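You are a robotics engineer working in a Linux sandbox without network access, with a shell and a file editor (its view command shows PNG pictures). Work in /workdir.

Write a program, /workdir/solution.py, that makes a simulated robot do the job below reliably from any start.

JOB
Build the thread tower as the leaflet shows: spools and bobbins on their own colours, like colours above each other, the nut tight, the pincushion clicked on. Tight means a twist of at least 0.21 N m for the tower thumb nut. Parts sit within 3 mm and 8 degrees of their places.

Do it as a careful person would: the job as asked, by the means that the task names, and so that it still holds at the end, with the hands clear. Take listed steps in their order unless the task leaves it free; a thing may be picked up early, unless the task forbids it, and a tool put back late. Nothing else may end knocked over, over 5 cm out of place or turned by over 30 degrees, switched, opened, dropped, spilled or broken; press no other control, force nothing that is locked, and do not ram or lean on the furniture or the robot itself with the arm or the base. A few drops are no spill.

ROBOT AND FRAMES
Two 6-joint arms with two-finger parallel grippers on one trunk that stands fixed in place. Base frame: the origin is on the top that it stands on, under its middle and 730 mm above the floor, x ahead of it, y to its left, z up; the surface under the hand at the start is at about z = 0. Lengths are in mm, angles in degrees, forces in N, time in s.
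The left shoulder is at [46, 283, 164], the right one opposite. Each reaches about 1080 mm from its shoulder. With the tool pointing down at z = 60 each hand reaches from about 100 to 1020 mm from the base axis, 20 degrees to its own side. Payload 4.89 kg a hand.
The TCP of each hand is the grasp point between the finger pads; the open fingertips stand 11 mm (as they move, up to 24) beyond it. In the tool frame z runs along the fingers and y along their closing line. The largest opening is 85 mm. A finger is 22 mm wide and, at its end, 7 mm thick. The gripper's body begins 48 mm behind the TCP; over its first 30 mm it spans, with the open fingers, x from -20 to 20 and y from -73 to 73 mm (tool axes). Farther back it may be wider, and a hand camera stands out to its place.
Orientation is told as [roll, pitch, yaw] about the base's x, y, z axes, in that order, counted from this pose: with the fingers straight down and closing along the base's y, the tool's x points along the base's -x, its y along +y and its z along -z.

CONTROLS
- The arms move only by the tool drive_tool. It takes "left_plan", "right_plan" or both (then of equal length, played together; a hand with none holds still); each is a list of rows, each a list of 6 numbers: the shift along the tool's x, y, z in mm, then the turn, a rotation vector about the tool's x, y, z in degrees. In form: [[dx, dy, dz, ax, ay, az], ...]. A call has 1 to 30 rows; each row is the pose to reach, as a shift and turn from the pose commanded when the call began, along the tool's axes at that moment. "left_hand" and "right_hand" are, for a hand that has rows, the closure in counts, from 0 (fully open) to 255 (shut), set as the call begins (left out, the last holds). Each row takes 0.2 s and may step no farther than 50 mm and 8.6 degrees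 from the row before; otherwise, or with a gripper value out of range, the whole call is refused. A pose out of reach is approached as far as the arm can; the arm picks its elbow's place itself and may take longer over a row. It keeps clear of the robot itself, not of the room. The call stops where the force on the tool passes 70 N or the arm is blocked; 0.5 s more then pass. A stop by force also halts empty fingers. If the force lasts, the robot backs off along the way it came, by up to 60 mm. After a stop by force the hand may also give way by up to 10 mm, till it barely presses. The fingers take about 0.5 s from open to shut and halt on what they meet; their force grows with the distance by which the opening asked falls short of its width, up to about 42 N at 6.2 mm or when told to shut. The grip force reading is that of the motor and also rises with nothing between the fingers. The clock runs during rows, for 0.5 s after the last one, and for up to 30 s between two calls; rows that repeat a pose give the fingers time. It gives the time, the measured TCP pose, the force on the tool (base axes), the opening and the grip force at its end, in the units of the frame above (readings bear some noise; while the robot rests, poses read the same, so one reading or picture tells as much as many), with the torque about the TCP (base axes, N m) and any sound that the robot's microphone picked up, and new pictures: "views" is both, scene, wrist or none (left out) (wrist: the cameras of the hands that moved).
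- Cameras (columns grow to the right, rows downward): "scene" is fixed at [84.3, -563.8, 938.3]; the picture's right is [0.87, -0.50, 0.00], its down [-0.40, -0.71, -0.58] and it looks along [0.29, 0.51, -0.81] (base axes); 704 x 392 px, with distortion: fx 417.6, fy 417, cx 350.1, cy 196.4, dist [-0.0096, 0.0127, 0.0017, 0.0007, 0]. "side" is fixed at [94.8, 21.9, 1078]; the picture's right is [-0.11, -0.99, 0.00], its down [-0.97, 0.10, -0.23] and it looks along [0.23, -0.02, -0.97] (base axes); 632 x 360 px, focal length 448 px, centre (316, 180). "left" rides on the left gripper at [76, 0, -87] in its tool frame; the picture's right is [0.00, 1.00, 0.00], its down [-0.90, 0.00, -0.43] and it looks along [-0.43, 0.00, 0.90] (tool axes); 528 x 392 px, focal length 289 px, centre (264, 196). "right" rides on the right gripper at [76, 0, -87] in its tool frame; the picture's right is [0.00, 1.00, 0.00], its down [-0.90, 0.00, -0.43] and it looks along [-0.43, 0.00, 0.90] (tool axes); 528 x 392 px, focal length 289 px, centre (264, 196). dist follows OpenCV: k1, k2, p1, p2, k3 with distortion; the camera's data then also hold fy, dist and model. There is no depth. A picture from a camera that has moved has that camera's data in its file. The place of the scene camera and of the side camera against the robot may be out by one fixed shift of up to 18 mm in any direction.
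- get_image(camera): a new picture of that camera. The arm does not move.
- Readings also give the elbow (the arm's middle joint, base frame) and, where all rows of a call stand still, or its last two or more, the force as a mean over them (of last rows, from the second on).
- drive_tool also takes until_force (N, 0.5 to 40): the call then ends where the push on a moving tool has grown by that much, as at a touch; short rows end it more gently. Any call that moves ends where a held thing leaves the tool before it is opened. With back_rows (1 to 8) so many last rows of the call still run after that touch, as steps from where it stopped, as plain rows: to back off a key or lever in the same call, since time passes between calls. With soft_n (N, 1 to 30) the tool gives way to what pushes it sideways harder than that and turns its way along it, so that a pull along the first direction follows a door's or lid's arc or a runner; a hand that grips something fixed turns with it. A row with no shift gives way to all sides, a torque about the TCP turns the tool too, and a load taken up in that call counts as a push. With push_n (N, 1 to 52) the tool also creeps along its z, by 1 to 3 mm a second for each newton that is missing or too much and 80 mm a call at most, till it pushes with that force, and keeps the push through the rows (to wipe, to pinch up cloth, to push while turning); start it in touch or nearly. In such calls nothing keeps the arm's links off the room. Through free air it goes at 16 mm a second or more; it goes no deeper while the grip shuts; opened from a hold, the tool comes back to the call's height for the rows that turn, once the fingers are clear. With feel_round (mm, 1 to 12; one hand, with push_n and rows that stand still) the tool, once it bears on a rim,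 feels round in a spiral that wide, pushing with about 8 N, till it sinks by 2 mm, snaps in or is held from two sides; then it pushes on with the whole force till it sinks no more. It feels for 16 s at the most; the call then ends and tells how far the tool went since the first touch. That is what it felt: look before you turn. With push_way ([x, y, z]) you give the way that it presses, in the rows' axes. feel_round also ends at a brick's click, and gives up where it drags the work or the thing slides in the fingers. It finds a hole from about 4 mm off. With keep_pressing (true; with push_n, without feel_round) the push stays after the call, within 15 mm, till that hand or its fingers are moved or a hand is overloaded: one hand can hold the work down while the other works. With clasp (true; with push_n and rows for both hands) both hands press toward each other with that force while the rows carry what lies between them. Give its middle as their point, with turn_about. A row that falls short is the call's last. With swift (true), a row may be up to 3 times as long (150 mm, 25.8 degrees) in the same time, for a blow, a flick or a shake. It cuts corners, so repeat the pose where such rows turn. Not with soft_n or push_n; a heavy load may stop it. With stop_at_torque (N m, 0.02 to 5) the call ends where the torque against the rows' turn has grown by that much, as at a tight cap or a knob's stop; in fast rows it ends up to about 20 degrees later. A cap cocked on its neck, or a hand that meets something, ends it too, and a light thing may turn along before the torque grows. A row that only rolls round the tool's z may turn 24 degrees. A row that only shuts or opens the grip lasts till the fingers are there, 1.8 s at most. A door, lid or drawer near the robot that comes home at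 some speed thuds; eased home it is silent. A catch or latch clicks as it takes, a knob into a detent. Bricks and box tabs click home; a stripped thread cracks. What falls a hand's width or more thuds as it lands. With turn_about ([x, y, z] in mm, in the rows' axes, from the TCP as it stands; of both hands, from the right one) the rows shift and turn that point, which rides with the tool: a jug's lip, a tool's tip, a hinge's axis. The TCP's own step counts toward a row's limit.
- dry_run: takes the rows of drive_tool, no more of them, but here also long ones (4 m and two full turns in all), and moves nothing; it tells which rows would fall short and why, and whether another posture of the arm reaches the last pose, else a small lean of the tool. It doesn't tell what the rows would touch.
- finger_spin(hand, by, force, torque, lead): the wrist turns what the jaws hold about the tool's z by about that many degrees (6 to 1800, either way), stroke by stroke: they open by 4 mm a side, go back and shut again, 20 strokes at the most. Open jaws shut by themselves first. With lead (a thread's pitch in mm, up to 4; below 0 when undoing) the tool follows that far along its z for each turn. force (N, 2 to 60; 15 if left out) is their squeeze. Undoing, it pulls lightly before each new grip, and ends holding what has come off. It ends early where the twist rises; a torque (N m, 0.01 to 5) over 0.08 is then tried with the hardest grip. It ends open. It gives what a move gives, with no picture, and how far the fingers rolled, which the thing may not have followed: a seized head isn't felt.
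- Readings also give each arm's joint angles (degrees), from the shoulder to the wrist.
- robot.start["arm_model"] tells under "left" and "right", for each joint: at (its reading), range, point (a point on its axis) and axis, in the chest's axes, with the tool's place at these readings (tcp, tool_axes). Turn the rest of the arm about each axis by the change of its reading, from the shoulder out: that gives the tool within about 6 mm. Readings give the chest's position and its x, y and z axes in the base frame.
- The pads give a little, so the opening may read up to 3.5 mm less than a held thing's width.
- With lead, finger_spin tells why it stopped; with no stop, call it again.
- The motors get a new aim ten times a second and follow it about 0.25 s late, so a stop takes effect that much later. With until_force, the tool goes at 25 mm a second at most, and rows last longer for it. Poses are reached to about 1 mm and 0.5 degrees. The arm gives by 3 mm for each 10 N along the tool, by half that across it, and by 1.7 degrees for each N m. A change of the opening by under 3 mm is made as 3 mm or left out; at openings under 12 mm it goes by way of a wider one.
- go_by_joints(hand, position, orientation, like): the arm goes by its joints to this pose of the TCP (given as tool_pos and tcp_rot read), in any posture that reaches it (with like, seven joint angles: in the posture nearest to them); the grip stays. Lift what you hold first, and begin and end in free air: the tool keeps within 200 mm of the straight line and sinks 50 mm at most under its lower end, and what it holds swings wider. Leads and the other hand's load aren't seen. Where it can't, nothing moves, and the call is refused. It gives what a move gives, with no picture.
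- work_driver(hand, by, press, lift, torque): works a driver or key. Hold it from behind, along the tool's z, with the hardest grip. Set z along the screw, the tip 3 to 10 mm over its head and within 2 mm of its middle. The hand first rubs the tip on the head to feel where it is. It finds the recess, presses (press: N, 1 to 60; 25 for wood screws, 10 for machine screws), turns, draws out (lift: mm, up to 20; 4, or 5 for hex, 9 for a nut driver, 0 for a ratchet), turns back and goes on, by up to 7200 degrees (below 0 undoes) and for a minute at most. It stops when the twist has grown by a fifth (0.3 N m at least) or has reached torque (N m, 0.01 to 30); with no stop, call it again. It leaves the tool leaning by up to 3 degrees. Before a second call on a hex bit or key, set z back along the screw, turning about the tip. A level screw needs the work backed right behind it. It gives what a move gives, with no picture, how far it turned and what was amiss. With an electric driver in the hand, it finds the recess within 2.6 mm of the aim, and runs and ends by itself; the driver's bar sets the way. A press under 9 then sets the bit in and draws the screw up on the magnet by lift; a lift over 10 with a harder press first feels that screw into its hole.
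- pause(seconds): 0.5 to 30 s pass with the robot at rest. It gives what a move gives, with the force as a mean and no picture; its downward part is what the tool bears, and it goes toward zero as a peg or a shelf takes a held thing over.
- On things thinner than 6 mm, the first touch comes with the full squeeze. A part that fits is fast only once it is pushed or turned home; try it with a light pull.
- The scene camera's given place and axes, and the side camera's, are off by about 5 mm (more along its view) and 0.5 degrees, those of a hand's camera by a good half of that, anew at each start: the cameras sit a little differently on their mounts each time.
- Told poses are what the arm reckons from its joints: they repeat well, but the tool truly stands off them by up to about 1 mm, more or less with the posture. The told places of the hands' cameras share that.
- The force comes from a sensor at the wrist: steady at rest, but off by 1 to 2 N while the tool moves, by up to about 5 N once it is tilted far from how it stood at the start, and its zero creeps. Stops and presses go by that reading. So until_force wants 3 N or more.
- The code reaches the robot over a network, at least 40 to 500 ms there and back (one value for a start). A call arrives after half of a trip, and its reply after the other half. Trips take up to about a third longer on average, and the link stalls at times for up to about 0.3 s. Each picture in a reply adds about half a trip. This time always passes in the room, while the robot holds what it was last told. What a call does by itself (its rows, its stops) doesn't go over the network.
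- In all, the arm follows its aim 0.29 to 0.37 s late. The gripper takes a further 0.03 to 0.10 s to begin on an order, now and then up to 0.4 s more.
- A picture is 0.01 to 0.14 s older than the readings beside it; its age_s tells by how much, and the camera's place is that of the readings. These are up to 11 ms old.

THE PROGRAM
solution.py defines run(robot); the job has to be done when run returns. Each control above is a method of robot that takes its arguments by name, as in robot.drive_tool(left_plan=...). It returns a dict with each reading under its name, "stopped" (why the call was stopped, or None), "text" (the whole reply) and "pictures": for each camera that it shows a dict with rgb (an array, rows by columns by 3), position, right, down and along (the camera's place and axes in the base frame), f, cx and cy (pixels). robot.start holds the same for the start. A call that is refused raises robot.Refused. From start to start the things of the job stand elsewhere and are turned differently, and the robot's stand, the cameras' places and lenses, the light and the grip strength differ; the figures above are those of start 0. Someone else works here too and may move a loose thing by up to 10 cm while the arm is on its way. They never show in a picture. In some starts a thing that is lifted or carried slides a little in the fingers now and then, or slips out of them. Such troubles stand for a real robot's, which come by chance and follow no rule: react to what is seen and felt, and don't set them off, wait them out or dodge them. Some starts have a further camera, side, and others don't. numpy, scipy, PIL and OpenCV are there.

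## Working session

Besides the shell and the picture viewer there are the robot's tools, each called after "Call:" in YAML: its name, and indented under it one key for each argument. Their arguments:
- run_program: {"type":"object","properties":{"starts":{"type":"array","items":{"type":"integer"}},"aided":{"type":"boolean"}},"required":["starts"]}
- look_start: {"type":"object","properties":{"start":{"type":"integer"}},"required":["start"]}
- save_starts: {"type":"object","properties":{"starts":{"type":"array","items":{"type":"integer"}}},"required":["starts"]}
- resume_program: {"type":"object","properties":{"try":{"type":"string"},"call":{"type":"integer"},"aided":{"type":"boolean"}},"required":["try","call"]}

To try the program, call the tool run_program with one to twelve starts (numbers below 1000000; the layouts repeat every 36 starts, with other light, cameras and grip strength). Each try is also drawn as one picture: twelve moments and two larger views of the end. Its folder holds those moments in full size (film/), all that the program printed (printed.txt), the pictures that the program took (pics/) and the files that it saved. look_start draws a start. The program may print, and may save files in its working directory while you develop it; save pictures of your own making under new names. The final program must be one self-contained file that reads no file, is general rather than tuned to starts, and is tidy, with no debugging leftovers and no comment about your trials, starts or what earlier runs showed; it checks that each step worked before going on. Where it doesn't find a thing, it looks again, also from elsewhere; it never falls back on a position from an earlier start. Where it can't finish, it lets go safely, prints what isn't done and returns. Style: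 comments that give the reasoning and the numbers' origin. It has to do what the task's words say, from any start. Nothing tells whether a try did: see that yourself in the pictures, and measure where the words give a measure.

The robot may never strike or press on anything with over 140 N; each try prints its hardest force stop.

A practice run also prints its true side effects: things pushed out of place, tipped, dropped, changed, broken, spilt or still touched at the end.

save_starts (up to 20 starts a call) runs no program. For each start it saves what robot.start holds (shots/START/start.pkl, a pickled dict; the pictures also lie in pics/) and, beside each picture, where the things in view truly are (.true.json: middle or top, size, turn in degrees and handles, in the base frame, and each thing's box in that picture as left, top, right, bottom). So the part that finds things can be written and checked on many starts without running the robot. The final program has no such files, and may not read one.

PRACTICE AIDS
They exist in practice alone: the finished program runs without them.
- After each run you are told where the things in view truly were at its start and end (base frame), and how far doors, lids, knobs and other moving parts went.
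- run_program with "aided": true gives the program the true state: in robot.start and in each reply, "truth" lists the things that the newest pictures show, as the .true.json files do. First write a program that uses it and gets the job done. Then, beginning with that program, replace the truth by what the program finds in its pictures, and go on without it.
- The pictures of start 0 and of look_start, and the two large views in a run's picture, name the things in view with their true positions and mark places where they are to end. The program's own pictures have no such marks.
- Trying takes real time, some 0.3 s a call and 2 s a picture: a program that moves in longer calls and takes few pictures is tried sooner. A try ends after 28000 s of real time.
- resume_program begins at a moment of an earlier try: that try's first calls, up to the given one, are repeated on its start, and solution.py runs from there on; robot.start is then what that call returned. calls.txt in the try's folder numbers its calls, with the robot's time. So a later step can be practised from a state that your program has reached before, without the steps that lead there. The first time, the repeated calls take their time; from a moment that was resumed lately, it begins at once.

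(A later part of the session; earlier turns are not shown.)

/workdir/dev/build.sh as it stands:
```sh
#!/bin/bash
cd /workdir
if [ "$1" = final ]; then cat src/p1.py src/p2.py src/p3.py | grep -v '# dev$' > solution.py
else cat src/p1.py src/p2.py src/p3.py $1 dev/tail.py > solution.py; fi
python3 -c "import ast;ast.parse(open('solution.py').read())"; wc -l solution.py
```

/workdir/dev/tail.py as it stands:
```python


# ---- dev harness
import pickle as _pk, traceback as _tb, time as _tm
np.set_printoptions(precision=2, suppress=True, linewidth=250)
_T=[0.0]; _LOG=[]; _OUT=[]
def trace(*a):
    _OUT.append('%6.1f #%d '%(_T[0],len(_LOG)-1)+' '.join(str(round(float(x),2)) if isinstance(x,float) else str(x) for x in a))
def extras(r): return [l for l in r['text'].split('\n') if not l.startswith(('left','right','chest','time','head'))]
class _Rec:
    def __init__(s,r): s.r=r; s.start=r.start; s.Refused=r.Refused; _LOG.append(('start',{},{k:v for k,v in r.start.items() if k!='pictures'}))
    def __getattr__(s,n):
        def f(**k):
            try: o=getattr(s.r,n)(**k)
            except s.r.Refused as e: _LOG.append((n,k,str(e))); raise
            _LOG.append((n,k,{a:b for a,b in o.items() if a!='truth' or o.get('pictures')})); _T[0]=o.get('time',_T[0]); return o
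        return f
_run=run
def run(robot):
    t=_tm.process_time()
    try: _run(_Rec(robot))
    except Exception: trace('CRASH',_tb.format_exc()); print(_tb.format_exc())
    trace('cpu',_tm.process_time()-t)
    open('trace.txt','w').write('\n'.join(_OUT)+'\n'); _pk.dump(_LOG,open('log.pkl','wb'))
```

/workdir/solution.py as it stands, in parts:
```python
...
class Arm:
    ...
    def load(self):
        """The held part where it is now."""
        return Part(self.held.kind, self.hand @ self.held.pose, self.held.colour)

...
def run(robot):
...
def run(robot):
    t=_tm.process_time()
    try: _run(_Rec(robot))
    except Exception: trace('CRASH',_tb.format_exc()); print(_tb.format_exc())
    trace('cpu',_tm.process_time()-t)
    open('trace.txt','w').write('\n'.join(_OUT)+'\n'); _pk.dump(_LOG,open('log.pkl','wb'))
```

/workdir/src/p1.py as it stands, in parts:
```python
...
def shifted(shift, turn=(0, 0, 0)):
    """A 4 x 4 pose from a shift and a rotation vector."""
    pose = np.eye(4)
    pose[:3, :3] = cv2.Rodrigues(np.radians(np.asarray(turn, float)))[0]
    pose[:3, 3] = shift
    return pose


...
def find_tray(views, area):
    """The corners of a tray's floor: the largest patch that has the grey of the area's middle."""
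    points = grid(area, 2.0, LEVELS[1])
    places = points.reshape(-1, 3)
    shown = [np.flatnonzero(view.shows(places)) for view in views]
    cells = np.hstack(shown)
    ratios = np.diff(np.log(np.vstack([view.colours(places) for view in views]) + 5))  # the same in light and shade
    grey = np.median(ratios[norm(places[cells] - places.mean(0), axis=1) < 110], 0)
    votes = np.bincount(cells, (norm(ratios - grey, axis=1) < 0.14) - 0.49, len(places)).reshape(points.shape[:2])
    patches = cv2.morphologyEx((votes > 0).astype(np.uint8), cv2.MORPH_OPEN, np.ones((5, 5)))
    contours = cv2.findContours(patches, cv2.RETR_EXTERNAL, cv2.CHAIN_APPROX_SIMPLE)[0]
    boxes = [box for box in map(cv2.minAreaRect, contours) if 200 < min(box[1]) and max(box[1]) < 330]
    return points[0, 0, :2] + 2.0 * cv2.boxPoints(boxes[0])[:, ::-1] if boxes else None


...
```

View /workdir/tmp/a.png

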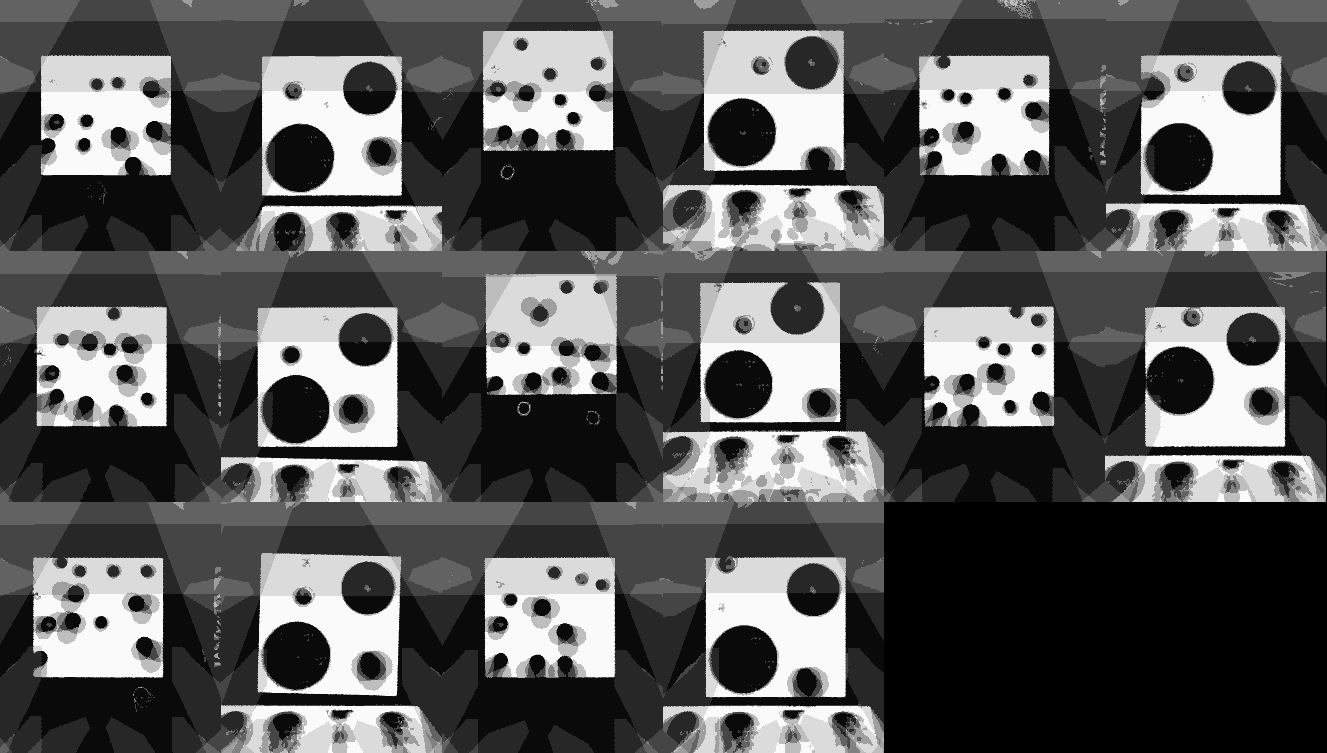

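```bash
cd /workdir && sed -i 's/if 200 < min(box\[1\]) and max(box\[1\]) < 330\]/if all(200 < 2.0 * side < 330 for side in box[1])]/' src/p1.py && dev/build.sh && cat > dev/fake.py <<'E'
# kinematic stand-in to catch plain programming errors before a real run
import sys,pickle; sys.path.insert(0,'/workdir')
import solution as S, numpy as np, time
L=pickle.load(open('/workdir/runs/010_start3/log.pkl','rb'))
st=pickle.load(open('/workdir/shots/3/start.pkl','rb'))
class R:
    start=st; Refused=ValueError
    def __init__(s): s.s=dict(st); s.i={'left':0,'right':9}
    def dry_run(s,**k): return {'text':'ok'}
    def drive_tool(s,**k):
        h='left' if 'left_plan' in k else 'right'; r=k[h+'_plan'][-1]; F=np.diag([-1.,1,-1,1])
        T=S.shifted(s.s[h+'_tool_pos'],S.Rotation.from_euler('xyz',s.s[h+'_tcp_rot'],degrees=True).as_rotvec(degrees=True))@F@S.shifted(r[:3],r[3:])@F
        s.s[h+'_tool_pos']=T[:3,3]; s.s[h+'_tcp_rot']=S.Rotation.from_matrix(T[:3,:3]).as_euler('xyz',degrees=True)
        o=dict(s.s,stopped=None,text='',pictures={})
        if 'views' in k: o['pictures']={h:L[min(s.i[h],17)]['pic']}; s.i[h]+=1
        return o
S.run(R())
E
cd tmp && python3 ../dev/fake.py; grep -v drive trace.txt | cut -c1-220 | head -20
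```

```text
1228 solution.py
Trying again: the jaws missed the purple spool.
Trying again: the jaws missed the purple spool.
Trying again: the jaws missed the purple spool.
Trying again: the jaws missed the purple spool.
Not finished: the jaws missed the purple spool.
   0.0 #14 base right [271.69   8.35   0.  ] 84.64 0.94 [-0.25  1.58  1.41]
   0.0 #26 stock [('bobbin tier', [362.5, -333.4, 7.0], 0.96), ('thimble tier', [225.0, -196.7, 7.0], 0.81), ('thumb nut', [231.4, -294.7, 7.0], 0.91), ('pincushion', [412.6, -185.6, 7.0], 0.79), ('thimble', [189.5, -365
   0.0 #40 base left [272.22   8.35   0.  ] -95.36 0.92 [-0.72 -1.37  3.49]
   0.0 #52 stock [('yellow spool', [372.2, 243.7, 7.0], 0.92), ('red spool', [284.9, 377.7, 7.0], 0.87), ('orange spool', [439.6, 344.1, 0.0], 0.86), ('green spool', [440.7, 266.6, 0.0], 0.84), ('purple spool', [285.3, 2
   0.0 #53 grasp purple spool 0.0 [285.32 236.64  43.   -70.     0.  ] [214.6   48.85  58.   -70.     0.  ]
   0.0 #55 hover purple spool True [0.68 0.74 0.  ] 0.0 q 0.92 shown 1.00
   0.0 #57 TROUBLE the jaws missed the purple spool
   0.0 #68 stock [('long column', [360.2, 191.6, 0.0], 0.65)]
   0.0 #81 stock []
   0.0 #96 stock [('bobbin tier', [362.2, -333.3, 7.0], 0.91), ('thimble tier', [224.4, -196.0, 7.0], 0.83), ('short column', [239.2, -303.3, 7.0], 0.7), ('pincushion', [413.1, -179.3, 0.0], 0.8), ('thimble', [189.0, -36
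   0.0 #107 stock [('short column', [276.4, 171.6, 0.0], 0.65)]
   0.0 #117 stock [('green spool', [438.0, 236.5, 0.0], 0.69), ('purple spool', [287.5, 209.0, 7.0], 0.65), ('long column', [362.9, 184.5, 0.0], 0.66), ('thimble', [298.5, 288.7, 0.0], 0.57), ('thimble', [439.9, 159.3, 7
   0.0 #118 grasp purple spool 0.05 [287.53 208.98  43.   -90.     0.  ] [214.6   48.85  58.   -90.     0.  ]
   0.0 #120 hover purple spool True [ 0.07 -0.04  0.  ] 0.0 q 0.76 shown 0.88
   0.0 #122 TROUBLE the jaws missed the purple spool
   0.0 #133 stock [('purple spool', [284.7, 226.3, 0.0], 0.7), ('green spool', [438.0, 236.5, 0.0], 0.69), ('long column', [362.8, 184.5, 0.0], 0.67), ('short column', [279.9, 155.5, 7.0], 0.77)]
   0.0 #134 grasp purple spool 0.05 [284.66 226.32  36.   -90.     0.  ] [214.6   48.85  58.   -90.     0.  ]
   0.0 #136 hover purple spool True [-0.03 -0.22  0.  ] 0.0 q 0.80 shown 0.89
   0.0 #138 TROUBLE the jaws missed the purple spool
   0.0 #149 stock [('purple spool', [284.6, 226.3, 0.0], 0.69), ('green spool', [438.0, 236.5, 0.0], 0.68), ('long column', [362.8, 184.5, 0.0], 0.67), ('short column', [276.7, 171.2, 0.0], 0.77), ('thimble', [439.9, 159
```

```bash
cd /workdir && cat src/p1.py
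```

```text
"""Build the thread tower with two arms, guided by the two hand cameras.

Lengths are in mm, angles in degrees, forces in N.  The sizes of the parts
were measured on close pictures and with the jaws.
"""
from dataclasses import dataclass

import cv2
import numpy as np
from scipy.optimize import linear_sum_assignment
from scipy.spatial.transform import Rotation


# ---------------------------------------------------------------- the parts

@dataclass(frozen=True, eq=False)
class Kind:
    """The shape of a part.  Heights count from its foot."""
    name: str
    count: int
    body: tuple          # stacked cylinders (radius, top) that enclose it
    rims: tuple          # (radius, height, arc, bulge): edges round its axis
    flanks: tuple = ()   # (radius, height, radius, height): sides in outline
    spots: tuple = None  # (how many, distance from the axis, radius, height)
    pegs: tuple = None   # (radius, top) of the peg on each spot
    width: float = 0.0   # what the jaws read when they hold it
    tip: float = 0.0     # height at which the fingertips take it

    @property
    def radius(self):
        return max(radius for radius, _ in self.body)

    @property
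    def height(self):
        return self.body[-1][1]


# Arcs of a rim, counted from the side that faces the camera.
ALL, FAR, NEAR = (0, 360), (80, 280), (-60, 60)

BASE = Kind("base", 1, ((100, 22), (7, 154), (4, 186)), (), spots=(6, 70, 20, 22), pegs=(3, 55))
SPOOL = Kind("spool", 6, ((16, 46),),
             ((15.7, 46, ALL, 0), (3.75, 46, ALL, 0), (15.7, 0, NEAR, 0)),
             ((15, 6, 15, 36),), width=31.8, tip=24)
BOBBIN = Kind("bobbin", 6, ((10.3, 11.7),),
              ((10.25, 11.7, FAR, 0), (3.05, 11.7, ALL, 0), (10.25, 0, NEAR, 0)),
              ((10.1, 1, 10.1, 10),), width=20.4, tip=2)
LONG = Kind("long column", 1, ((14, 64),),
            ((13.7, 64, ALL, 0), (7.35, 64, ALL, 0), (14, 0, NEAR, 0)),
            width=26.4, tip=44)
SHORT = Kind("short column", 1, ((14, 28),),
             ((13.7, 28, ALL, 0), (7.35, 28, ALL, 0), (14, 0, NEAR, 0)),
             ((14, 3, 14, 25),), width=27.6, tip=10)
TIER = Kind("bobbin tier", 1, ((66, 8), (17, 26)),
            ((16, 26, FAR, 0),), spots=(6, 50, 13, 8), pegs=(2.4, 23), width=34.1, tip=10.5)
TOP = Kind("thimble tier", 1, ((52, 7), (15, 19)),
           ((52, 7, FAR, 0), (52, 0, NEAR, 0), (14, 19, ALL, 0), (6.5, 19, ALL, 0)),
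           spots=(2, 39, 4.2, 19), pegs=(4.5, 19), width=30.0, tip=9)
NUT = Kind("thumb nut", 1, ((14.5, 14),),
           ((14.5, 14, ALL, 0), (4, 14, ALL, 0), (14.5, 4, NEAR, 0)), width=28.8, tip=2.5)
THIMBLE = Kind("thimble", 2, ((9.5, 22),),
               ((5.1, 21.5, ALL, 0), (7, 18.5, NEAR, 0), (9.6, 2.4, NEAR, 0)),
               ((8.2, 5, 7.2, 16),), width=17.3, tip=3)
CUSHION = Kind("pincushion", 1, ((26, 45),),
               ((25.5, 27, ALL, 18.4),), width=50.4, tip=13)
LOOSE_KINDS = (TIER, TOP, SPOOL, LONG, SHORT, NUT, BOBBIN, CUSHION, THIMBLE)

# The colours counter-clockwise round the base and the tier, with their hues.
COLOURS = ("orange", "yellow", "green", "blue", "purple", "red")
HUES = np.array([18, 47, 125, 223, 266, 357])
LEVELS = (0.0, 7.0)  # a part stands on the table or on a tray's floor


# ----------------------------------------------------------------- geometry

UP = np.array([0.0, 0.0, 1.0])
inverse, norm = np.linalg.inv, np.linalg.norm


def frame(place=(0, 0, 0), yaw=0.0, lean=0.0):
    """One or many 4 x 4 frames, turned about z by yaw and then about their own y by lean."""
    cos, sin = (function(np.radians(lean))[..., None] for function in (np.cos, np.sin))
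    result = np.tile(np.eye(4), np.shape(place)[:-1] + (1, 1))
    result[..., :3, 0] = cos * heading(yaw) - sin * UP
    result[..., :3, 1] = heading(yaw + 90)
    result[..., :3, 2] = sin * heading(yaw) + cos * UP
    result[..., :3, 3] = place
    return result


def shifted(shift, turn=(0, 0, 0)):
    """A 4 x 4 pose from a shift and a rotation vector."""
    pose = np.eye(4)
    pose[:3, :3] = cv2.Rodrigues(np.radians(np.asarray(turn, float)))[0]
    pose[:3, 3] = shift
    return pose


def apply(pose, points):
    """Points carried by one frame, or by each of many."""
    shift = pose[..., None, :3, 3] if np.ndim(points) > 1 else pose[..., :3, 3]
    return np.asarray(points, float) @ np.swapaxes(pose[..., :3, :3], -1, -2) + shift


def heading(angle):
    angle = np.radians(angle)
    return np.stack([np.cos(angle), np.sin(angle), np.zeros_like(angle)], -1)


def azimuth(vector):
    return np.degrees(np.arctan2(vector[..., 1], vector[..., 0]))


def wrapped(angle, period=360):
    return (angle + period / 2) % period - period / 2


def rim_edge(radius, height, arc, bulge, eye):
    """Points and tangents of a circle, or of the outline of a dome that bulges by so much."""
    count = int(np.clip(radius * np.radians(arc[1] - arc[0]) / 2, 16 * (arc[1] - arc[0]) / 360, 28))
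    angles = np.interp(np.arange(count) + 0.5, [0, count], arc)
    # Squeezed into a unit ball, the dome shows a circle that faces the eye.
    scale = np.array([radius, radius, max(bulge, 1e-3)])
    sight = np.array([norm(eye[:2]), 0, eye[2] - height]) / scale
    far = norm(sight)
    axes = np.array([[sight[2] / far, 0, -sight[0] / far], [0, 1, 0], [0, 0, 0]]) * np.sqrt(1 - far ** -2)
    points = (heading(angles) @ axes + sight / far ** 2) * scale + [0, 0, height]
    return np.stack([points, heading(angles + 90) @ axes * scale])


def flank_edges(low_radius, low, high_radius, high, eye):
    """Points and tangents of the two lines along which the eye grazes a cone."""
    at_eye = low_radius + (high_radius - low_radius) * (eye[2] - low) / (high - low)
    angle = np.degrees(np.arccos(np.clip(at_eye / (norm(eye[:2]) + 1e-6), -1, 1)))
    lines = []
    for way in heading(np.array([angle, -angle])):
        start, end = way * low_radius + [0, 0, low], way * high_radius + [0, 0, high]
        points = np.linspace(start, end, int(np.clip((high - low) / 3, 3, 6)))
        lines.append(np.stack([points, np.broadcast_to(end - start, points.shape)]))
    return np.concatenate(lines, 1)


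def outline(kind, eye):
    """The edges of a part as [points, tangents], seen from eye; all in the part's frame."""
    facing = frame(yaw=azimuth(eye))[:3, :3]
    edges = [rim_edge(*rim, eye) @ facing.T for rim in kind.rims]
    edges += [flank_edges(*flank, eye) @ facing.T for flank in kind.flanks]
    if kind.spots:
        count, distance, radius, height = kind.spots
        for index in range(count):
            spot = rim_edge(radius, height, ALL, 0, eye)
            spot[0] += distance * heading(360 / count * index)
            edges.append(spot)
    return np.concatenate(edges, 1)


def hidden(points, eye, cylinders):
    """Which points lie behind one of the upright cylinders (x, y, radius, bottom, top)."""
    sight = eye - points
    behind = np.zeros(len(points), bool)
    for x, y, radius, bottom, top in cylinders:
        enter, leave = np.sort(np.clip((np.array([[bottom], [top]]) - points[:, 2]) / sight[:, 2], 0, 1), 0)
        offset = [x, y] - points[:, :2]
        nearest = np.clip((offset * sight[:, :2]).sum(1) / (sight[:, :2] ** 2).sum(1), enter, leave)
        behind |= (leave > enter + 0.01) & (norm(offset - nearest[:, None] * sight[:, :2], axis=1) < radius + 1)
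    return behind


def fingertip(opening):
    """How far the fingertips stand beyond the TCP: they swing on links 57.5 mm long."""
    return np.sqrt(57.5 ** 2 - (opening / 2 - 5.7) ** 2) - 33


def finger_sections(opening):
    """Corners of cross-sections of both fingers in the tool frame: [finger, section, corner]."""
    pad, tip = opening / 2, fingertip(opening)
    sections = ((tip, 11, pad, pad + 7), (tip - 15, 11, pad, pad + 8), (tip - 30, 11, pad, pad + 13),
                (tip - 40, 14, pad, pad + 25), (tip - 50, 19.5, pad - 2, pad + 31), (-62, 19.5, 8, 73))
    return np.array([[[(x, side * y, z) for x in (-half, half) for y in (inner, outer)]
                      for z, half, inner, outer in sections] for side in (-1, 1)])


# ----------------------------------------------------------------- pictures

class View:
    """One picture of a hand camera, ready for matching outlines."""

    def __init__(self, picture, arm):
        self.arm, self.tool = arm, arm.told_tool
        axes = np.array([picture["right"], picture["down"], picture["along"]], float).T
        self.told = shifted(picture["position"], Rotation.from_matrix(axes).as_rotvec(degrees=True))
        self.focus = picture["f"]
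        self.centre = np.array([picture["cx"], picture["cy"]]) - 0.5  # counted from a pixel's middle
        self.rgb = cv2.GaussianBlur(np.asarray(picture["rgb"], np.float32), (0, 0), 0.7)

        # Where the scene shows: not at the border and not behind the fingers.
        self.free = np.zeros(self.rgb.shape[:2], np.uint8)
        self.free[3:-3, 3:-3] = 1
        for finger in self.pixels(apply(inverse(self.told @ arm.mount) @ self.tool, finger_sections(arm.opening))):
            for lower, upper in zip(finger, finger[1:]):
                cv2.fillConvexPoly(self.free, cv2.convexHull(np.vstack([lower, upper]).round().astype(np.int32)), 0)

        # The direction of each edge as a doubled angle, so that dark-to-light and light-to-dark agree.
        # Slopes well over the grain (1.5 grey levels a pixel) all count alike, whatever the light.
        slope = cv2.Sobel(self.rgb, -1, 1, 0, scale=1 / 8) + 1j * cv2.Sobel(self.rgb, -1, 0, 1, scale=1 / 8)
        doubled = (slope ** 2).mean(2)
        self.field = (doubled / (np.abs(doubled) + 1.5 ** 2) * self.free).astype(np.complex64)

    @property
    def pose(self):
        return shifted(self.arm.offset) @ self.told @ self.arm.mount

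    @property
    def eye(self):
        return self.pose[:3, 3]

    def pixels(self, seen):
        """Pixels of points given in the camera's frame."""
        return self.centre + self.focus * seen[..., :2] / np.maximum(seen[..., 2:], 1)

    def cells(self, column, row):
        height, width = self.free.shape
        return (np.clip(row + 0.5, 0, height - 1).astype(np.int32) * width
                + np.clip(column + 0.5, 0, width - 1).astype(np.int32))

    def shows(self, points, cylinders=()):
        pixels = self.pixels(apply(inverse(self.pose), points))
        return (self.free.take(self.cells(*pixels.T)) > 0) & ~hidden(points, self.eye, cylinders)

    def colours(self, points, cylinders=()):
        pixels = self.pixels(apply(inverse(self.pose), points[self.shows(points, cylinders)]))
        return self.rgb.reshape(-1, 3)[self.cells(*pixels.T)]

    def agreement(self, poses, edges):
        """For many poses at once: how much of the outline runs along edges, and how much is in view."""
        to_camera = (inverse(self.pose)[:3] @ poses).astype(np.float32)
        points = np.c_[edges[0], np.ones(edges.shape[1])].T.astype(np.float32)
        tangents = edges[1].T.astype(np.float32)
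        x, y, z = (to_camera[:, axis] @ points for axis in range(3))
        dx, dy, dz = (to_camera[:, axis, :3] @ tangents for axis in range(3))
        x, y = x / np.maximum(z, 1), y / np.maximum(z, 1)
        dx, dy = dx - x * dz, dy - y * dz
        cells = self.cells(x * self.focus + float(self.centre[0]), y * self.focus + float(self.centre[1]))
        field = self.field.take(cells)
        along = (field.real * (dy * dy - dx * dx) - field.imag * 2 * dx * dy) / (dx * dx + dy * dy + 1e-9)
        return along.mean(1), self.free.take(cells).mean(1)

    def nearest_edges(self, pixels, normals, reach):
        """Distance along each normal to the best edge within reach, and how clear that edge is (0 to 1)."""
        steps = np.arange(-reach - 0.75, reach + 0.76, 0.25)
        profile = 0
        for aside in (-0.8, 0, 0.8):
            spots = (pixels + aside * normals[:, ::-1] * [-1, 1])[:, None] + steps[:, None] * normals[:, None]
            profile = profile + cv2.remap(self.rgb, spots.astype(np.float32), None, cv2.INTER_CUBIC,
                                          borderMode=cv2.BORDER_REPLICATE) / 3
        slope, steps = norm(profile[:, 4:] - profile[:, :-4], axis=2), steps[3:-3]
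        before, middle, after = slope[:, :-2], slope[:, 1:-1], slope[:, 2:]
        merit = np.sqrt(middle) * (middle >= before) * (middle > after) * np.exp(-0.5 * (steps / reach) ** 2)
        best = np.arange(len(pixels)), merit.argmax(1)
        bend = np.minimum(before[best] - 2 * middle[best] + after[best], -1e-6)
        found = merit[best] > 0
        distance = np.where(found, steps[best[1]] + 0.125 * (before[best] - after[best]) / bend, 0)
        return distance, np.clip(1.5 * self.across(pixels + distance[:, None] * normals, normals), 0, 1) * found

    def across(self, pixels, normals):
        """1 where a clear edge crosses the normal squarely, -1 where it runs along it."""
        return (self.field.take(self.cells(*pixels.T)) * (normals[:, 0] - 1j * normals[:, 1]) ** 2).real


def fit_outlines(views, outlines, to_cameras, spread, reach):
    """Find the numbers for which the outlines lie on the pictures' edges.

    to_cameras(numbers) gives the part's pose in each camera; the numbers start at 0 and are
    expected within spread.  Returns them and the share of the outlines that found its edge.
    """
    numbers, spread = np.zeros(len(spread)), np.asarray(spread, float)
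    used = [index for index, edges in enumerate(outlines) if edges.shape[1]]
    if not used:
        return numbers, 0.0
    ends = np.cumsum([outlines[index].shape[1] for index in used])[:-1]

    def project(values, ahead=0.0):
        poses = to_cameras(values)
        return np.vstack([views[index].pixels(apply(poses[index], outlines[index][0] + ahead * outlines[index][1]))
                          for index in used])

    for span in np.geomspace(reach, 1.5, 5):
        pixels = project(numbers)
        normals = (project(numbers, 0.001) - pixels)[:, ::-1] * [1, -1]
        normals /= norm(normals, axis=1, keepdims=True) + 1e-12
        distance, clarity = np.hstack([views[index].nearest_edges(*piece, span) for index, *piece
                                       in zip(used, np.split(pixels, ends), np.split(normals, ends))])
        slopes = np.stack([((project(numbers + 0.01 * unit) - pixels) * normals).sum(1) / 0.01
                           for unit in np.eye(len(numbers))], 1)
        step = np.zeros(len(numbers))
        for scale in span / np.array([1, 2, 3, 4, 4]):
            # An edge is good to half a pixel; one far from what the others say hardly counts.
            weight = clarity / (1 + ((distance - slopes @ step) / scale) ** 2) ** 2 / 0.5 ** 2
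            step = np.linalg.solve(slopes.T @ (slopes * weight[:, None]) + np.diag(spread ** -2),
                                   slopes.T @ (weight * distance) - numbers / spread ** 2)
        numbers += step
    # Clutter offers a near edge to many points, but only the real thing has them all run the right way.
    met = clarity * np.exp(-0.5 * ((distance - slopes @ step) / 0.8) ** 2)
    along = np.hstack([views[index].across(*piece) for index, *piece
                       in zip(used, np.split(project(numbers), ends), np.split(normals, ends))])
    return numbers, float(np.mean(met + along) / 2)


@dataclass(eq=False)
class Part:
    kind: Kind
    pose: np.ndarray      # frame at the middle of its foot; x points to the orange disc or to a peg
    colour: int = None
    quality: float = 0.0  # how well its outline matched
    shown: float = 0.0    # how many whole views of it that rests on

    @property
    def place(self):
        return self.pose[:3, 3]

    @property
    def yaw(self):
        return azimuth(self.pose[:3, 0])

    @property
    def name(self):
        return self.kind.name if self.colour is None else f"{COLOURS[self.colour]} {self.kind.name}"

    def spot(self, index, height):
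        count, distance, _, _ = self.kind.spots
        return apply(self.pose, distance * heading(360 / count * index) + height * UP)

    def cylinders(self):
        """Upright cylinders (x, y, radius, bottom, top) that enclose the part and its pegs."""
        x, y, z = self.place
        tops = [top for _, top in self.kind.body]
        result = [(x, y, radius, z + bottom, z + top) for (radius, top), bottom in zip(self.kind.body, [0] + tops)]
        if self.kind.spots:
            radius, top = self.kind.pegs
            result += [(*self.spot(index, 0)[:2], radius, z + tops[0], z + top) for index in range(self.kind.spots[0])]
        return result


def cylinders_of(parts, but=None):
    return [cylinder for part in parts if part is not but for cylinder in part.cylinders()]


def visible_outline(group, view, others):
    """What the view can show of some parts' outlines, in the first part's frame, and its share of the whole."""
    pieces, whole = [], 0
    for part in group:
        edges = outline(part.kind, apply(inverse(part.pose), view.eye))
        whole += edges.shape[1]
        points, tangents = edges[:, view.shows(apply(part.pose, edges[0]), cylinders_of(others, part))]
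        to_first = inverse(group[0].pose) @ part.pose
        pieces.append(np.stack([apply(to_first, points), tangents @ to_first[:3, :3].T]))
    edges = np.concatenate(pieces, 1)
    return edges, edges.shape[1] / whole


def measure(part, views, others=(), riders=(), axes=None, spread=(5, 5, 0, 0, 0, 5), reach=4.0):
    """The part as the views show it, starting from where it is believed to be.

    It may shift along and turn about the given axes (else its own) by about spread.
    Riders move with it and lend their outlines; others may hide some of it.
    """
    outlines, shares = zip(*(visible_outline([part, *riders], view, others) for view in views))
    axes = frame(part.place) if axes is None else axes
    cameras, inner = [inverse(view.pose) @ axes for view in views], inverse(axes) @ part.pose
    spread = np.array(spread, float) * [1, 1, 1, 1, 1, bool(part.kind.spots)]  # a round part shows no turn
    freedoms = np.eye(6)[spread > 0]

    def moved(numbers):
        return shifted(*(numbers @ freedoms).reshape(2, 3)) @ inner

    numbers, quality = fit_outlines(views, outlines, lambda numbers: cameras @ moved(numbers), spread[spread > 0], reach)
    return Part(part.kind, axes @ moved(numbers), part.colour, quality, sum(shares))


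def score(views, poses, edges):
    """Agreement of an outline with the views, for many poses; poses(view) gives them.  Little seen, little score."""
    total, shown = sum(np.array(view.agreement(poses(view), edges)) for view in views)
    return (total / (shown + 0.5)).astype(np.float32)


def grid(area, pitch, height):
    """Points at one height that cover an area (low corner, high corner)."""
    xs, ys = (np.arange(low, high + pitch, pitch) for low, high in zip(*area))
    return np.stack(np.broadcast_arrays(xs[:, None], ys, height), -1).astype(float)


def peaks(kind, views, area, level, count, others):
    """The free places in an area where the round edges of a kind agree best with all views."""
    points = grid(area, np.clip(kind.radius / 6, 1.5, 2.5), level)
    places = points.reshape(-1, 3)
    edges = outline(kind, np.array([140.0, 0, 300]))  # from the camera's usual slant, 25 degrees
    scores = score(views, lambda view: frame(places, azimuth(view.eye - places)), edges)
    scores[scores < cv2.dilate(scores.reshape(points.shape[:2]), np.ones((7, 7))).ravel()] = 0
    for other in others:
        scores[norm((places - other.place)[:, :2], axis=1) < 0.8 * (kind.radius + other.kind.radius)] = 0
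    best = np.argsort(-scores)[:count]
    return places[best[scores[best] > 0.15]]


def candidates(kind, views, area, others=(), levels=LEVELS):
    """Likely upright parts of a kind in an area, the best first."""
    poses = []
    for level in levels:
        if not kind.spots:
            poses += list(frame(peaks(kind, views, area, level, kind.count + 3, others)))
            continue
        # Find one colour disc, or else the rims, and then try every turn about that place.
        count, distance, radius, height = kind.spots
        rims, distance = (((radius, height, ALL, 0),), distance) if count == 6 else (kind.rims, 0)
        seeds = peaks(Kind("seed", 1, (rims[0][:2],), rims), views, area, level, 2 * count, others)
        if len(seeds):
            yaws = np.tile(np.arange(0.0, 360, 2), len(seeds))
            tries = frame(np.repeat(seeds, 180, 0) - distance * heading(yaws), yaws)
            poses.append(tries[score(views, lambda view: tries, outline(kind, 300 * UP)).argmax()])
    return sorted((measure(Part(kind, pose), views, others) for pose in poses), key=lambda part: -part.quality)


def hue_of(colours):
    """Hue and saturation of some pixels.  Glare washes colours out, so the purest half decides."""
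    if len(colours) < 4:
        return 0.0, 0.0
    hue, saturation, _ = cv2.cvtColor(colours[None] / 255, cv2.COLOR_RGB2HSV)[0].T
    hue = hue[saturation >= np.median(saturation)]
    return float(hue[np.abs(wrapped(hue[:, None] - hue)).sum(1).argmin()]), float(np.median(saturation))


def tint(part, views, others=()):
    """Hue and saturation of a spool's thread, or of another part's top."""
    colours = [np.zeros((0, 3), np.float32)]
    for view in views:
        eye = apply(inverse(part.pose), view.eye)
        if part.kind is not SPOOL:
            points = 0.6 * part.kind.radius * heading(np.arange(0, 360, 20)) + (part.kind.height - 1) * UP
        elif norm(eye[:2]) > 0.25 * eye[2]:
            points = np.vstack([15 * heading(azimuth(eye) + np.arange(-40, 41, 16)) + z * UP for z in (12, 20, 28)])
        else:
            continue  # from straight above only the wood shows
        colours.append(view.colours(apply(part.pose, points), cylinders_of(others, part)))
    return hue_of(np.vstack(colours))


def turn_to_orange(part, views, others=()):
    """Turn the frame of the base or the tier by sixths, so that its x points to the orange disc."""
    _, _, radius, height = part.kind.spots
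    ring = 0.87 * radius * heading(np.arange(0, 360, 15))
    hues, purity = np.transpose([
        hue_of(np.vstack([view.colours(part.spot(index, height) + ring, cylinders_of(others, part)) for view in views]))
        for index in range(6)])
    misfits = [np.abs(wrapped(hues - np.roll(HUES, turn))) @ purity for turn in range(6)]
    part.pose = part.pose @ frame(yaw=60.0 * np.argmin(misfits))


def recognised(part, views, others=()):
    """Whether a measured part is really there.

    Real parts match by 0.75 and more, clutter by under 0.6.  The grey, mirroring thimble
    matches less well, but nothing else of its shape is without colour.
    """
    if part.kind is THIMBLE:
        return part.quality > 0.5 and tint(part, views, others)[1] < 0.33
    return part.quality > 0.65


def find_parts(kinds, views, area, others):
    """All upright parts of these kinds in an area.  Big ones come first and claim their places."""
    found = []
    for kind in kinds:
        for part in candidates(kind, views, area, others + found):
            apart = all(norm((part.place - other.place)[:2]) > 0.8 * (kind.radius + other.kind.radius)
                        for other in others + found)
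            if apart and part.shown > 1.2 and recognised(part, views, others + found):
                if kind is TIER:
                    turn_to_orange(part, views)
                found.append(part)
    return found


def find_tray(views, area):
    """The corners of a tray's floor: the largest patch that has the grey of the area's middle."""
    points = grid(area, 2.0, LEVELS[1])
    places = points.reshape(-1, 3)
    shown = [np.flatnonzero(view.shows(places)) for view in views]
    cells = np.hstack(shown)
    ratios = np.diff(np.log(np.vstack([view.colours(places) for view in views]) + 5))  # the same in light and shade
    grey = np.median(ratios[norm(places[cells] - places.mean(0), axis=1) < 110], 0)
    votes = np.bincount(cells, (norm(ratios - grey, axis=1) < 0.14) - 0.49, len(places)).reshape(points.shape[:2])
    patches = cv2.morphologyEx((votes > 0).astype(np.uint8), cv2.MORPH_OPEN, np.ones((5, 5)))
    contours = cv2.findContours(patches, cv2.RETR_EXTERNAL, cv2.CHAIN_APPROX_SIMPLE)[0]
    boxes = [box for box in map(cv2.minAreaRect, contours) if all(200 < 2.0 * side < 330 for side in box[1])]
    return points[0, 0, :2] + 2.0 * cv2.boxPoints(boxes[0])[:, ::-1] if boxes else None


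def calibrate(arm, views, base):
    """Find how the camera really sits on the hand: so that all views agree on the base's six discs.

    The mount is told to about 3 mm (more along the view) and 0.3 degrees; each posture
    adds a few tenths of a mm of its own.  Returns the base as this arm sees it.
    """
    outlines = [visible_outline([base], view, ())[0] for view in views]
    cameras = np.array([view.pose for view in views])

    def moved(numbers, posture=0):
        return frame(base.place + [*numbers[6:8], 0] + posture, base.yaw + numbers[8])

    def to_cameras(numbers):
        return inverse(cameras @ shifted(numbers[:3], numbers[3:6])) @ moved(numbers, numbers[9:].reshape(-1, 3))

    spread = [3, 3, 5, 0.3, 0.3, 0.3, 10, 10, 5] + [0.25] * 3 * len(views)
    numbers, quality = fit_outlines(views, outlines, to_cameras, spread, 9.0)
    if quality > 0.7:
        arm.mount = arm.mount @ shifted(numbers[:3], numbers[3:6])
    return Part(BASE, moved(numbers), quality=quality)
```

```bash
cd /workdir && cat src/p2.py
```

```text
# ----------------------------------------------------------------- the arms
# The pose of a hand is [x, y, z, yaw, lean] of its grip point.  It leans about the line along
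# which the jaws close, so the pads always stand upright; at a positive lean the camera rises.

GRIP_DEPTH = 12.0  # the grip point lies midway between the TCP and the shut fingertips
HAND_TO_TOOL = shifted(GRIP_DEPTH * UP) @ np.diag([-1.0, 1, -1, 1])
HAND_EYE = np.array([-76.0, 0, 87 + GRIP_DEPTH])
# Balls (x, y, z, radius) round the camera, the palm, the gripper's body and the wrist.
HAND_BALLS = np.array([(-80, 0, 109, 32)] + [(0, y, 80, 20) for y in (-44, -22, 0, 22, 44)]
                      + [(0, 0, z, 42) for z in (130, 165, 200)] + [(0, 0, 254, 55)], float)
OPENINGS, COUNTS = (0, 18.5, 31.2, 41.3, 52.3, 68.4, 85.2), (255, 200, 160, 130, 100, 50, 0)


class Trouble(Exception):
    """A step went wrong in a way that a fresh look and a new try may mend."""


def hand_frame(pose):
    pose = np.asarray(pose, float)
    return frame(pose[..., :3], pose[..., 3], pose[..., 4])


def hand_pose(matrix):
    return np.r_[matrix[:3, 3], azimuth(matrix[:3, 1]) - 90, np.degrees(np.arctan2(-matrix[2, 0], matrix[2, 2]))]


def raised(pose, height):
    return pose + height * np.eye(5)[2]


def along(corners, step):
    """Poses along a chain of straight legs, at most step mm and 8 degrees apart, without the first."""
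    legs = []
    for start, end in zip(corners, corners[1:]):
        count = int(np.ceil(max(norm((end - start)[:3]) / step, norm((end - start)[3:]) / 8)))
        legs.append(np.linspace(start, end, count + 1)[1:])
    return np.vstack(legs) if sum(map(len, legs)) else np.array(corners[-1:])


def placed_balls(poses, balls):
    centres = apply(hand_frame(poses), balls[:, :3])
    return np.dstack([centres, np.broadcast_to(balls[:, 3], centres.shape[:2])])


def gaps(balls, cylinders):
    """For each pose, ball and cylinder near by: the gap sideways, and the gap above the cylinder."""
    x, y, z, size = np.moveaxis(balls[..., None].astype(np.float32), 2, 0)
    cylinders = np.array(cylinders, np.float32)
    reach = cylinders[:, 2:3] + 100
    near = ((cylinders[:, :2] > [x.min(), y.min()] - reach) & (cylinders[:, :2] < [x.max(), y.max()] + reach)).all(1)
    at_x, at_y, radius, _, top = cylinders[near].T
    return np.hypot(x - at_x, y - at_y) - size - radius, z - size - top


class Arm:
    def __init__(self, robot, side):
        self.robot, self.side = robot, side
        self.sign = 1 if side == "left" else -1
        self.shoulder = np.add(robot.start["arm_model"][side]["point"][0], robot.start["chest position"])
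        self.mount = np.eye(4)     # how the camera sits, against how it is told to
        self.offset = np.zeros(3)  # from this arm's own reckoning to the frame shared by both
        self.held = None           # the part in the jaws, with its pose in the hand's frame
        self.read(robot.start)
        self.aim, self.readings = self.told_tool, 1

    def read(self, reply):
        turn = Rotation.from_euler("xyz", reply[self.side + "_tcp_rot"], degrees=True).as_rotvec(degrees=True)
        self.told_tool = shifted(reply[self.side + "_tool_pos"], turn) @ np.diag([-1.0, 1, -1, 1])
        self.opening = reply[self.side + "_gripper_width"]
        return reply

    def hand_of(self, tool):
        return shifted(self.offset) @ tool @ inverse(HAND_TO_TOOL)

    @property
    def hand(self):
        """The frame of the hand as measured."""
        return self.hand_of(self.told_tool)

    @property
    def pose(self):
        """The pose of the hand as commanded."""
        return self.unwound(hand_pose(self.hand_of(self.aim)))

    @property
    def load(self):
        """The held part where it is now."""
        return Part(self.held.kind, self.hand @ self.held.pose, self.held.colour)

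    # The lengths below are those of the robot's arm model: upper arm 425, forearm 392, wrist
    # links 133 and 100, wrist to TCP 242.  The upper arm and the wrist stand out to the inner side.

    def pan(self, poses):
        """The direction of the arm's plane, and the wrist as seen from the shoulder."""
        wrist = apply(hand_frame(poses), (242 + GRIP_DEPTH) * UP) - self.shoulder
        swing = np.degrees(np.arcsin(133.3 / np.maximum(norm(wrist[..., :2], axis=-1), 133.3)))
        return azimuth(wrist) + self.sign * swing, wrist

    def unwound(self, poses):
        """The same poses with the yaw counted within the wrist's range, so that no move crosses its end."""
        poses, pan = np.array(poses, float), self.pan(poses)[0]
        poses[..., 3] = pan + wrapped(poses[..., 3] - pan)
        return poses

    def links(self, poses):
        """From the shoulder: the elbow, the forearm's end, and the arm's inner side."""
        pan, wrist = self.pan(poses)
        inward = heading(pan - 90 * self.sign)
        forward = np.cross(heading(pan + 90), hand_frame(poses)[:, :3, 2])
        end = wrist - 100 * forward / norm(forward, axis=1, keepdims=True) - 133.3 * inward
        span = norm(end, axis=1)
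        slope = (np.arctan2(end[:, 2], (end * heading(pan)).sum(1))
                 + np.arccos(np.clip((425 ** 2 - 392 ** 2 + span ** 2) / (2 * 425 * span), -1, 1)))[:, None]
        return 425 * (np.cos(slope) * heading(pan) + np.sin(slope) * UP), end, inward

    def slack(self, poses):
        """How far (mm or degrees) each pose stays from the wrist's end, full stretch and the robot's own body."""
        elbow, end, inward = self.links(poses)
        pan, wrist = self.pan(poses)
        span = norm(end, axis=1)
        margins = [span - 152, 790 - span, norm(wrist[:, :2], axis=1) - 190, 3 * (163 - np.abs(poses[:, 3] - pan))]
        balls = placed_balls(poses, np.vstack([HAND_BALLS, [(0, y, 25, 15) for y in (-20, 20)]]))
        trunk = -self.shoulder
        for start, way, radius in ((0 * UP, -164 * UP, 72), (0 * UP, 150 * inward, 72),
                                   (138 * inward, elbow, 72), (trunk, 1000 * UP, 35)):
            offset, way = balls[..., :3] - self.shoulder - start[..., None, :], way[..., None, :]
            share = np.clip((offset * way).sum(2) / (way * way).sum(-1), 0, 1)
            margins.append((norm(offset - share[..., None] * way, axis=2) - balls[..., 3] - radius).min(1))
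        return np.min(margins, 0)

    def balls(self, poses, opening, held=None):
        """Balls that outline the fingers, the hand, the wrist and a held part, for each pose."""
        corners = finger_sections(opening)[:, :-1]
        points = np.concatenate([corners, (corners[:, :, :2] + corners[:, :, 2:]) / 2], 2).reshape(-1, 3)
        points = apply(HAND_TO_TOOL, points)
        if held:
            foot = np.vstack([share * held.kind.radius * heading(np.arange(0, 360, 20)) for share in (0.4, 1)])
            points = np.vstack([points, apply(held.pose, foot)])
        balls = placed_balls(poses, np.vstack([np.c_[points, np.zeros(len(points))], HAND_BALLS]))
        _, end, inward = self.links(poses)
        housings = self.shoulder + np.stack([end, end + 133.3 * inward], 1)
        return np.hstack([balls, np.dstack([housings, np.full(housings.shape[:2], 60)])])

    def crowding(self, poses, opening, cylinders, held=None):
        """A cost for each pose that grows as the hand nears things or the arm its limits; endless where it can't be."""
        slack = self.slack(poses)
        cost = np.full(len(poses), np.inf)
        if (slack > 0).any():
            gap = np.maximum(*gaps(self.balls(poses[slack > 0], opening, held), cylinders)).min(1)
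            squeeze = np.clip(1 - gap / 14, 0, 1) ** 2
            cost[slack > 0] = np.where((gap < 0.5).any(1), np.inf, 10 * np.sqrt((squeeze ** 2).sum(1)) + squeeze.sum(1))
        return cost + np.clip(1 - slack / 25, 0, 1) ** 2

    def rows(self, poses):
        tools = inverse(self.aim) @ shifted(-self.offset) @ hand_frame(poses) @ HAND_TO_TOOL
        return np.c_[tools[:, :3, 3], Rotation.from_matrix(tools[:, :3, :3]).as_rotvec(degrees=True)].tolist()

    def reaches(self, corners):
        """Whether the robot's own check passes a chain of poses.  Halving the legs keeps each turn unambiguous."""
        poses = [pose for start, end in zip(corners, corners[1:]) for pose in ((start + end) / 2, end)]
        try:
            text = self.robot.dry_run(**{self.side + "_plan": self.rows(poses)})["text"]
        except self.robot.Refused as why:
            trace("dry refused", why)  # dev
            return False
        if "short" in text: trace("dry", corners[-1], text)  # dev
        return "short" not in text

    def route(self, goal, cylinders, opening=None, onward=()):
        """Corners of a clear way to the goal: up, across and down.  None if the arm has no such way.

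        Close to its own base the arm has no room to turn the hand, so it may first have to swing out.
        """
        start, opening = self.pose, max(self.opening, opening or 0)
        for distance, lift in ((0, 0), (290, 0), (340, 0), (0, 90), (340, 90), (400, 90)):
            stops = [start]
            for pose in (start, goal):
                outward = pose[:2] - self.shoulder[:2]
                if norm(outward) < distance:
                    stops.append(self.unwound(np.r_[self.shoulder[:2] + outward * distance / norm(outward), pose[2:]]))
            corners = [start]
            for first, second in zip(stops, stops[1:] + [goal]):
                poses = along([first, second], 10)
                aside, above = gaps(self.balls(poses, opening, self.held), cylinders)
                level = np.max(np.where(aside < 12, poses[:, 2, None, None] - above, 0), initial=0) + 14 + lift
                corners += [raised(pose, max(0, level - pose[2])) for pose in (corners[-1], second)]
            corners.append(goal)
            least = min(0, *self.slack(np.array([start, goal]))) - 3
            if self.slack(along(corners, 20)).min() > least and self.reaches(corners + list(onward)):
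                return corners
        return None

    def drive(self, poses, opening=None, **options):
        """One call of drive_tool through these poses."""
        if opening is not None:
            options[self.side + "_hand"] = int(np.interp(opening, OPENINGS, COUNTS))
        rows = self.rows(poses)
        reply = self.read(self.robot.drive_tool(**{self.side + "_plan": rows}, **options))
        self.aim = self.aim @ shifted(rows[-1][:3], rows[-1][3:])
        # Rows count from the commanded pose, which is never told.  The tool lands up to
        # 0.6 mm beside it, so a running mean of the readings knows it better than the last one.
        miss = inverse(self.aim) @ self.told_tool
        self.readings = 1 if reply["stopped"] or "push_n" in options or norm(miss[:3, 3]) > 3 else self.readings + 1
        share = max(0.3, 1 / self.readings)
        turn = Rotation.from_matrix(miss[:3, :3]).as_rotvec(degrees=True)
        self.aim = self.aim @ shifted(share * miss[:3, 3], share * turn)
        trace("   drive", self.side[0], poses[-1], len(rows), "miss", miss[:3, 3], "F", reply[self.side + "_contact_force"], "w", self.opening, {k: v for k, v in options.items() if k != "push_way"}, extras(reply))  # dev
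        if self.held and opening is None and self.opening < self.held.kind.width - 8:
            raise Trouble(f"the {self.held.name} slipped out of the fingers")
        return reply

    def move(self, goal, step=30, **options):
        """Go straight to a pose.  Returns why the arm stopped short, if it did."""
        poses = along([self.pose, self.unwound(goal)], step)
        for piece in np.array_split(poses, int(np.ceil(len(poses) / 21))):  # under half a turn a call
            stopped = self.drive(piece, **options)["stopped"]
            if stopped:
                return stopped
        return None

    def follow(self, corners, opening=None):
        """Go along a route, coming to rest at each corner so that the lagging arm doesn't cut it."""
        for corner in corners[1:]:
            if np.abs(corner - self.pose).max() > 0.3 or corner is corners[-1] and opening is not None:
                stopped = self.move(corner, opening=opening)
                opening = None
                if stopped or norm(self.hand[:3, 3] - corner[:3]) > 8:
                    raise Trouble(f"the {self.side} arm was held up: {stopped or 'out of reach'}")

    def go(self, goal, cylinders, opening=None):
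        corners = self.route(self.unwound(goal), cylinders, opening)
        if corners is None:
            raise Trouble(f"the {self.side} arm has no clear way")
        self.follow(corners, opening)

    def jaws(self, opening):
        self.drive([self.pose], opening)

    def look(self):
        return View(self.drive([self.pose], views="wrist")["pictures"][self.side], self)

    def press(self, force, rows=2, **options):
        """Bear straight down with this force."""
        return self.drive([self.pose] * rows, push_n=force, push_way=(-self.aim[2, :3]).tolist(), **options)

    def spin(self, **options):
        reply = self.read(self.robot.finger_spin(hand=self.side, **options))
        self.aim, self.readings = self.told_tool, 1
        trace("   spin", self.pose, reply[self.side + "_ft_torque"], extras(reply))  # dev
        return reply
```

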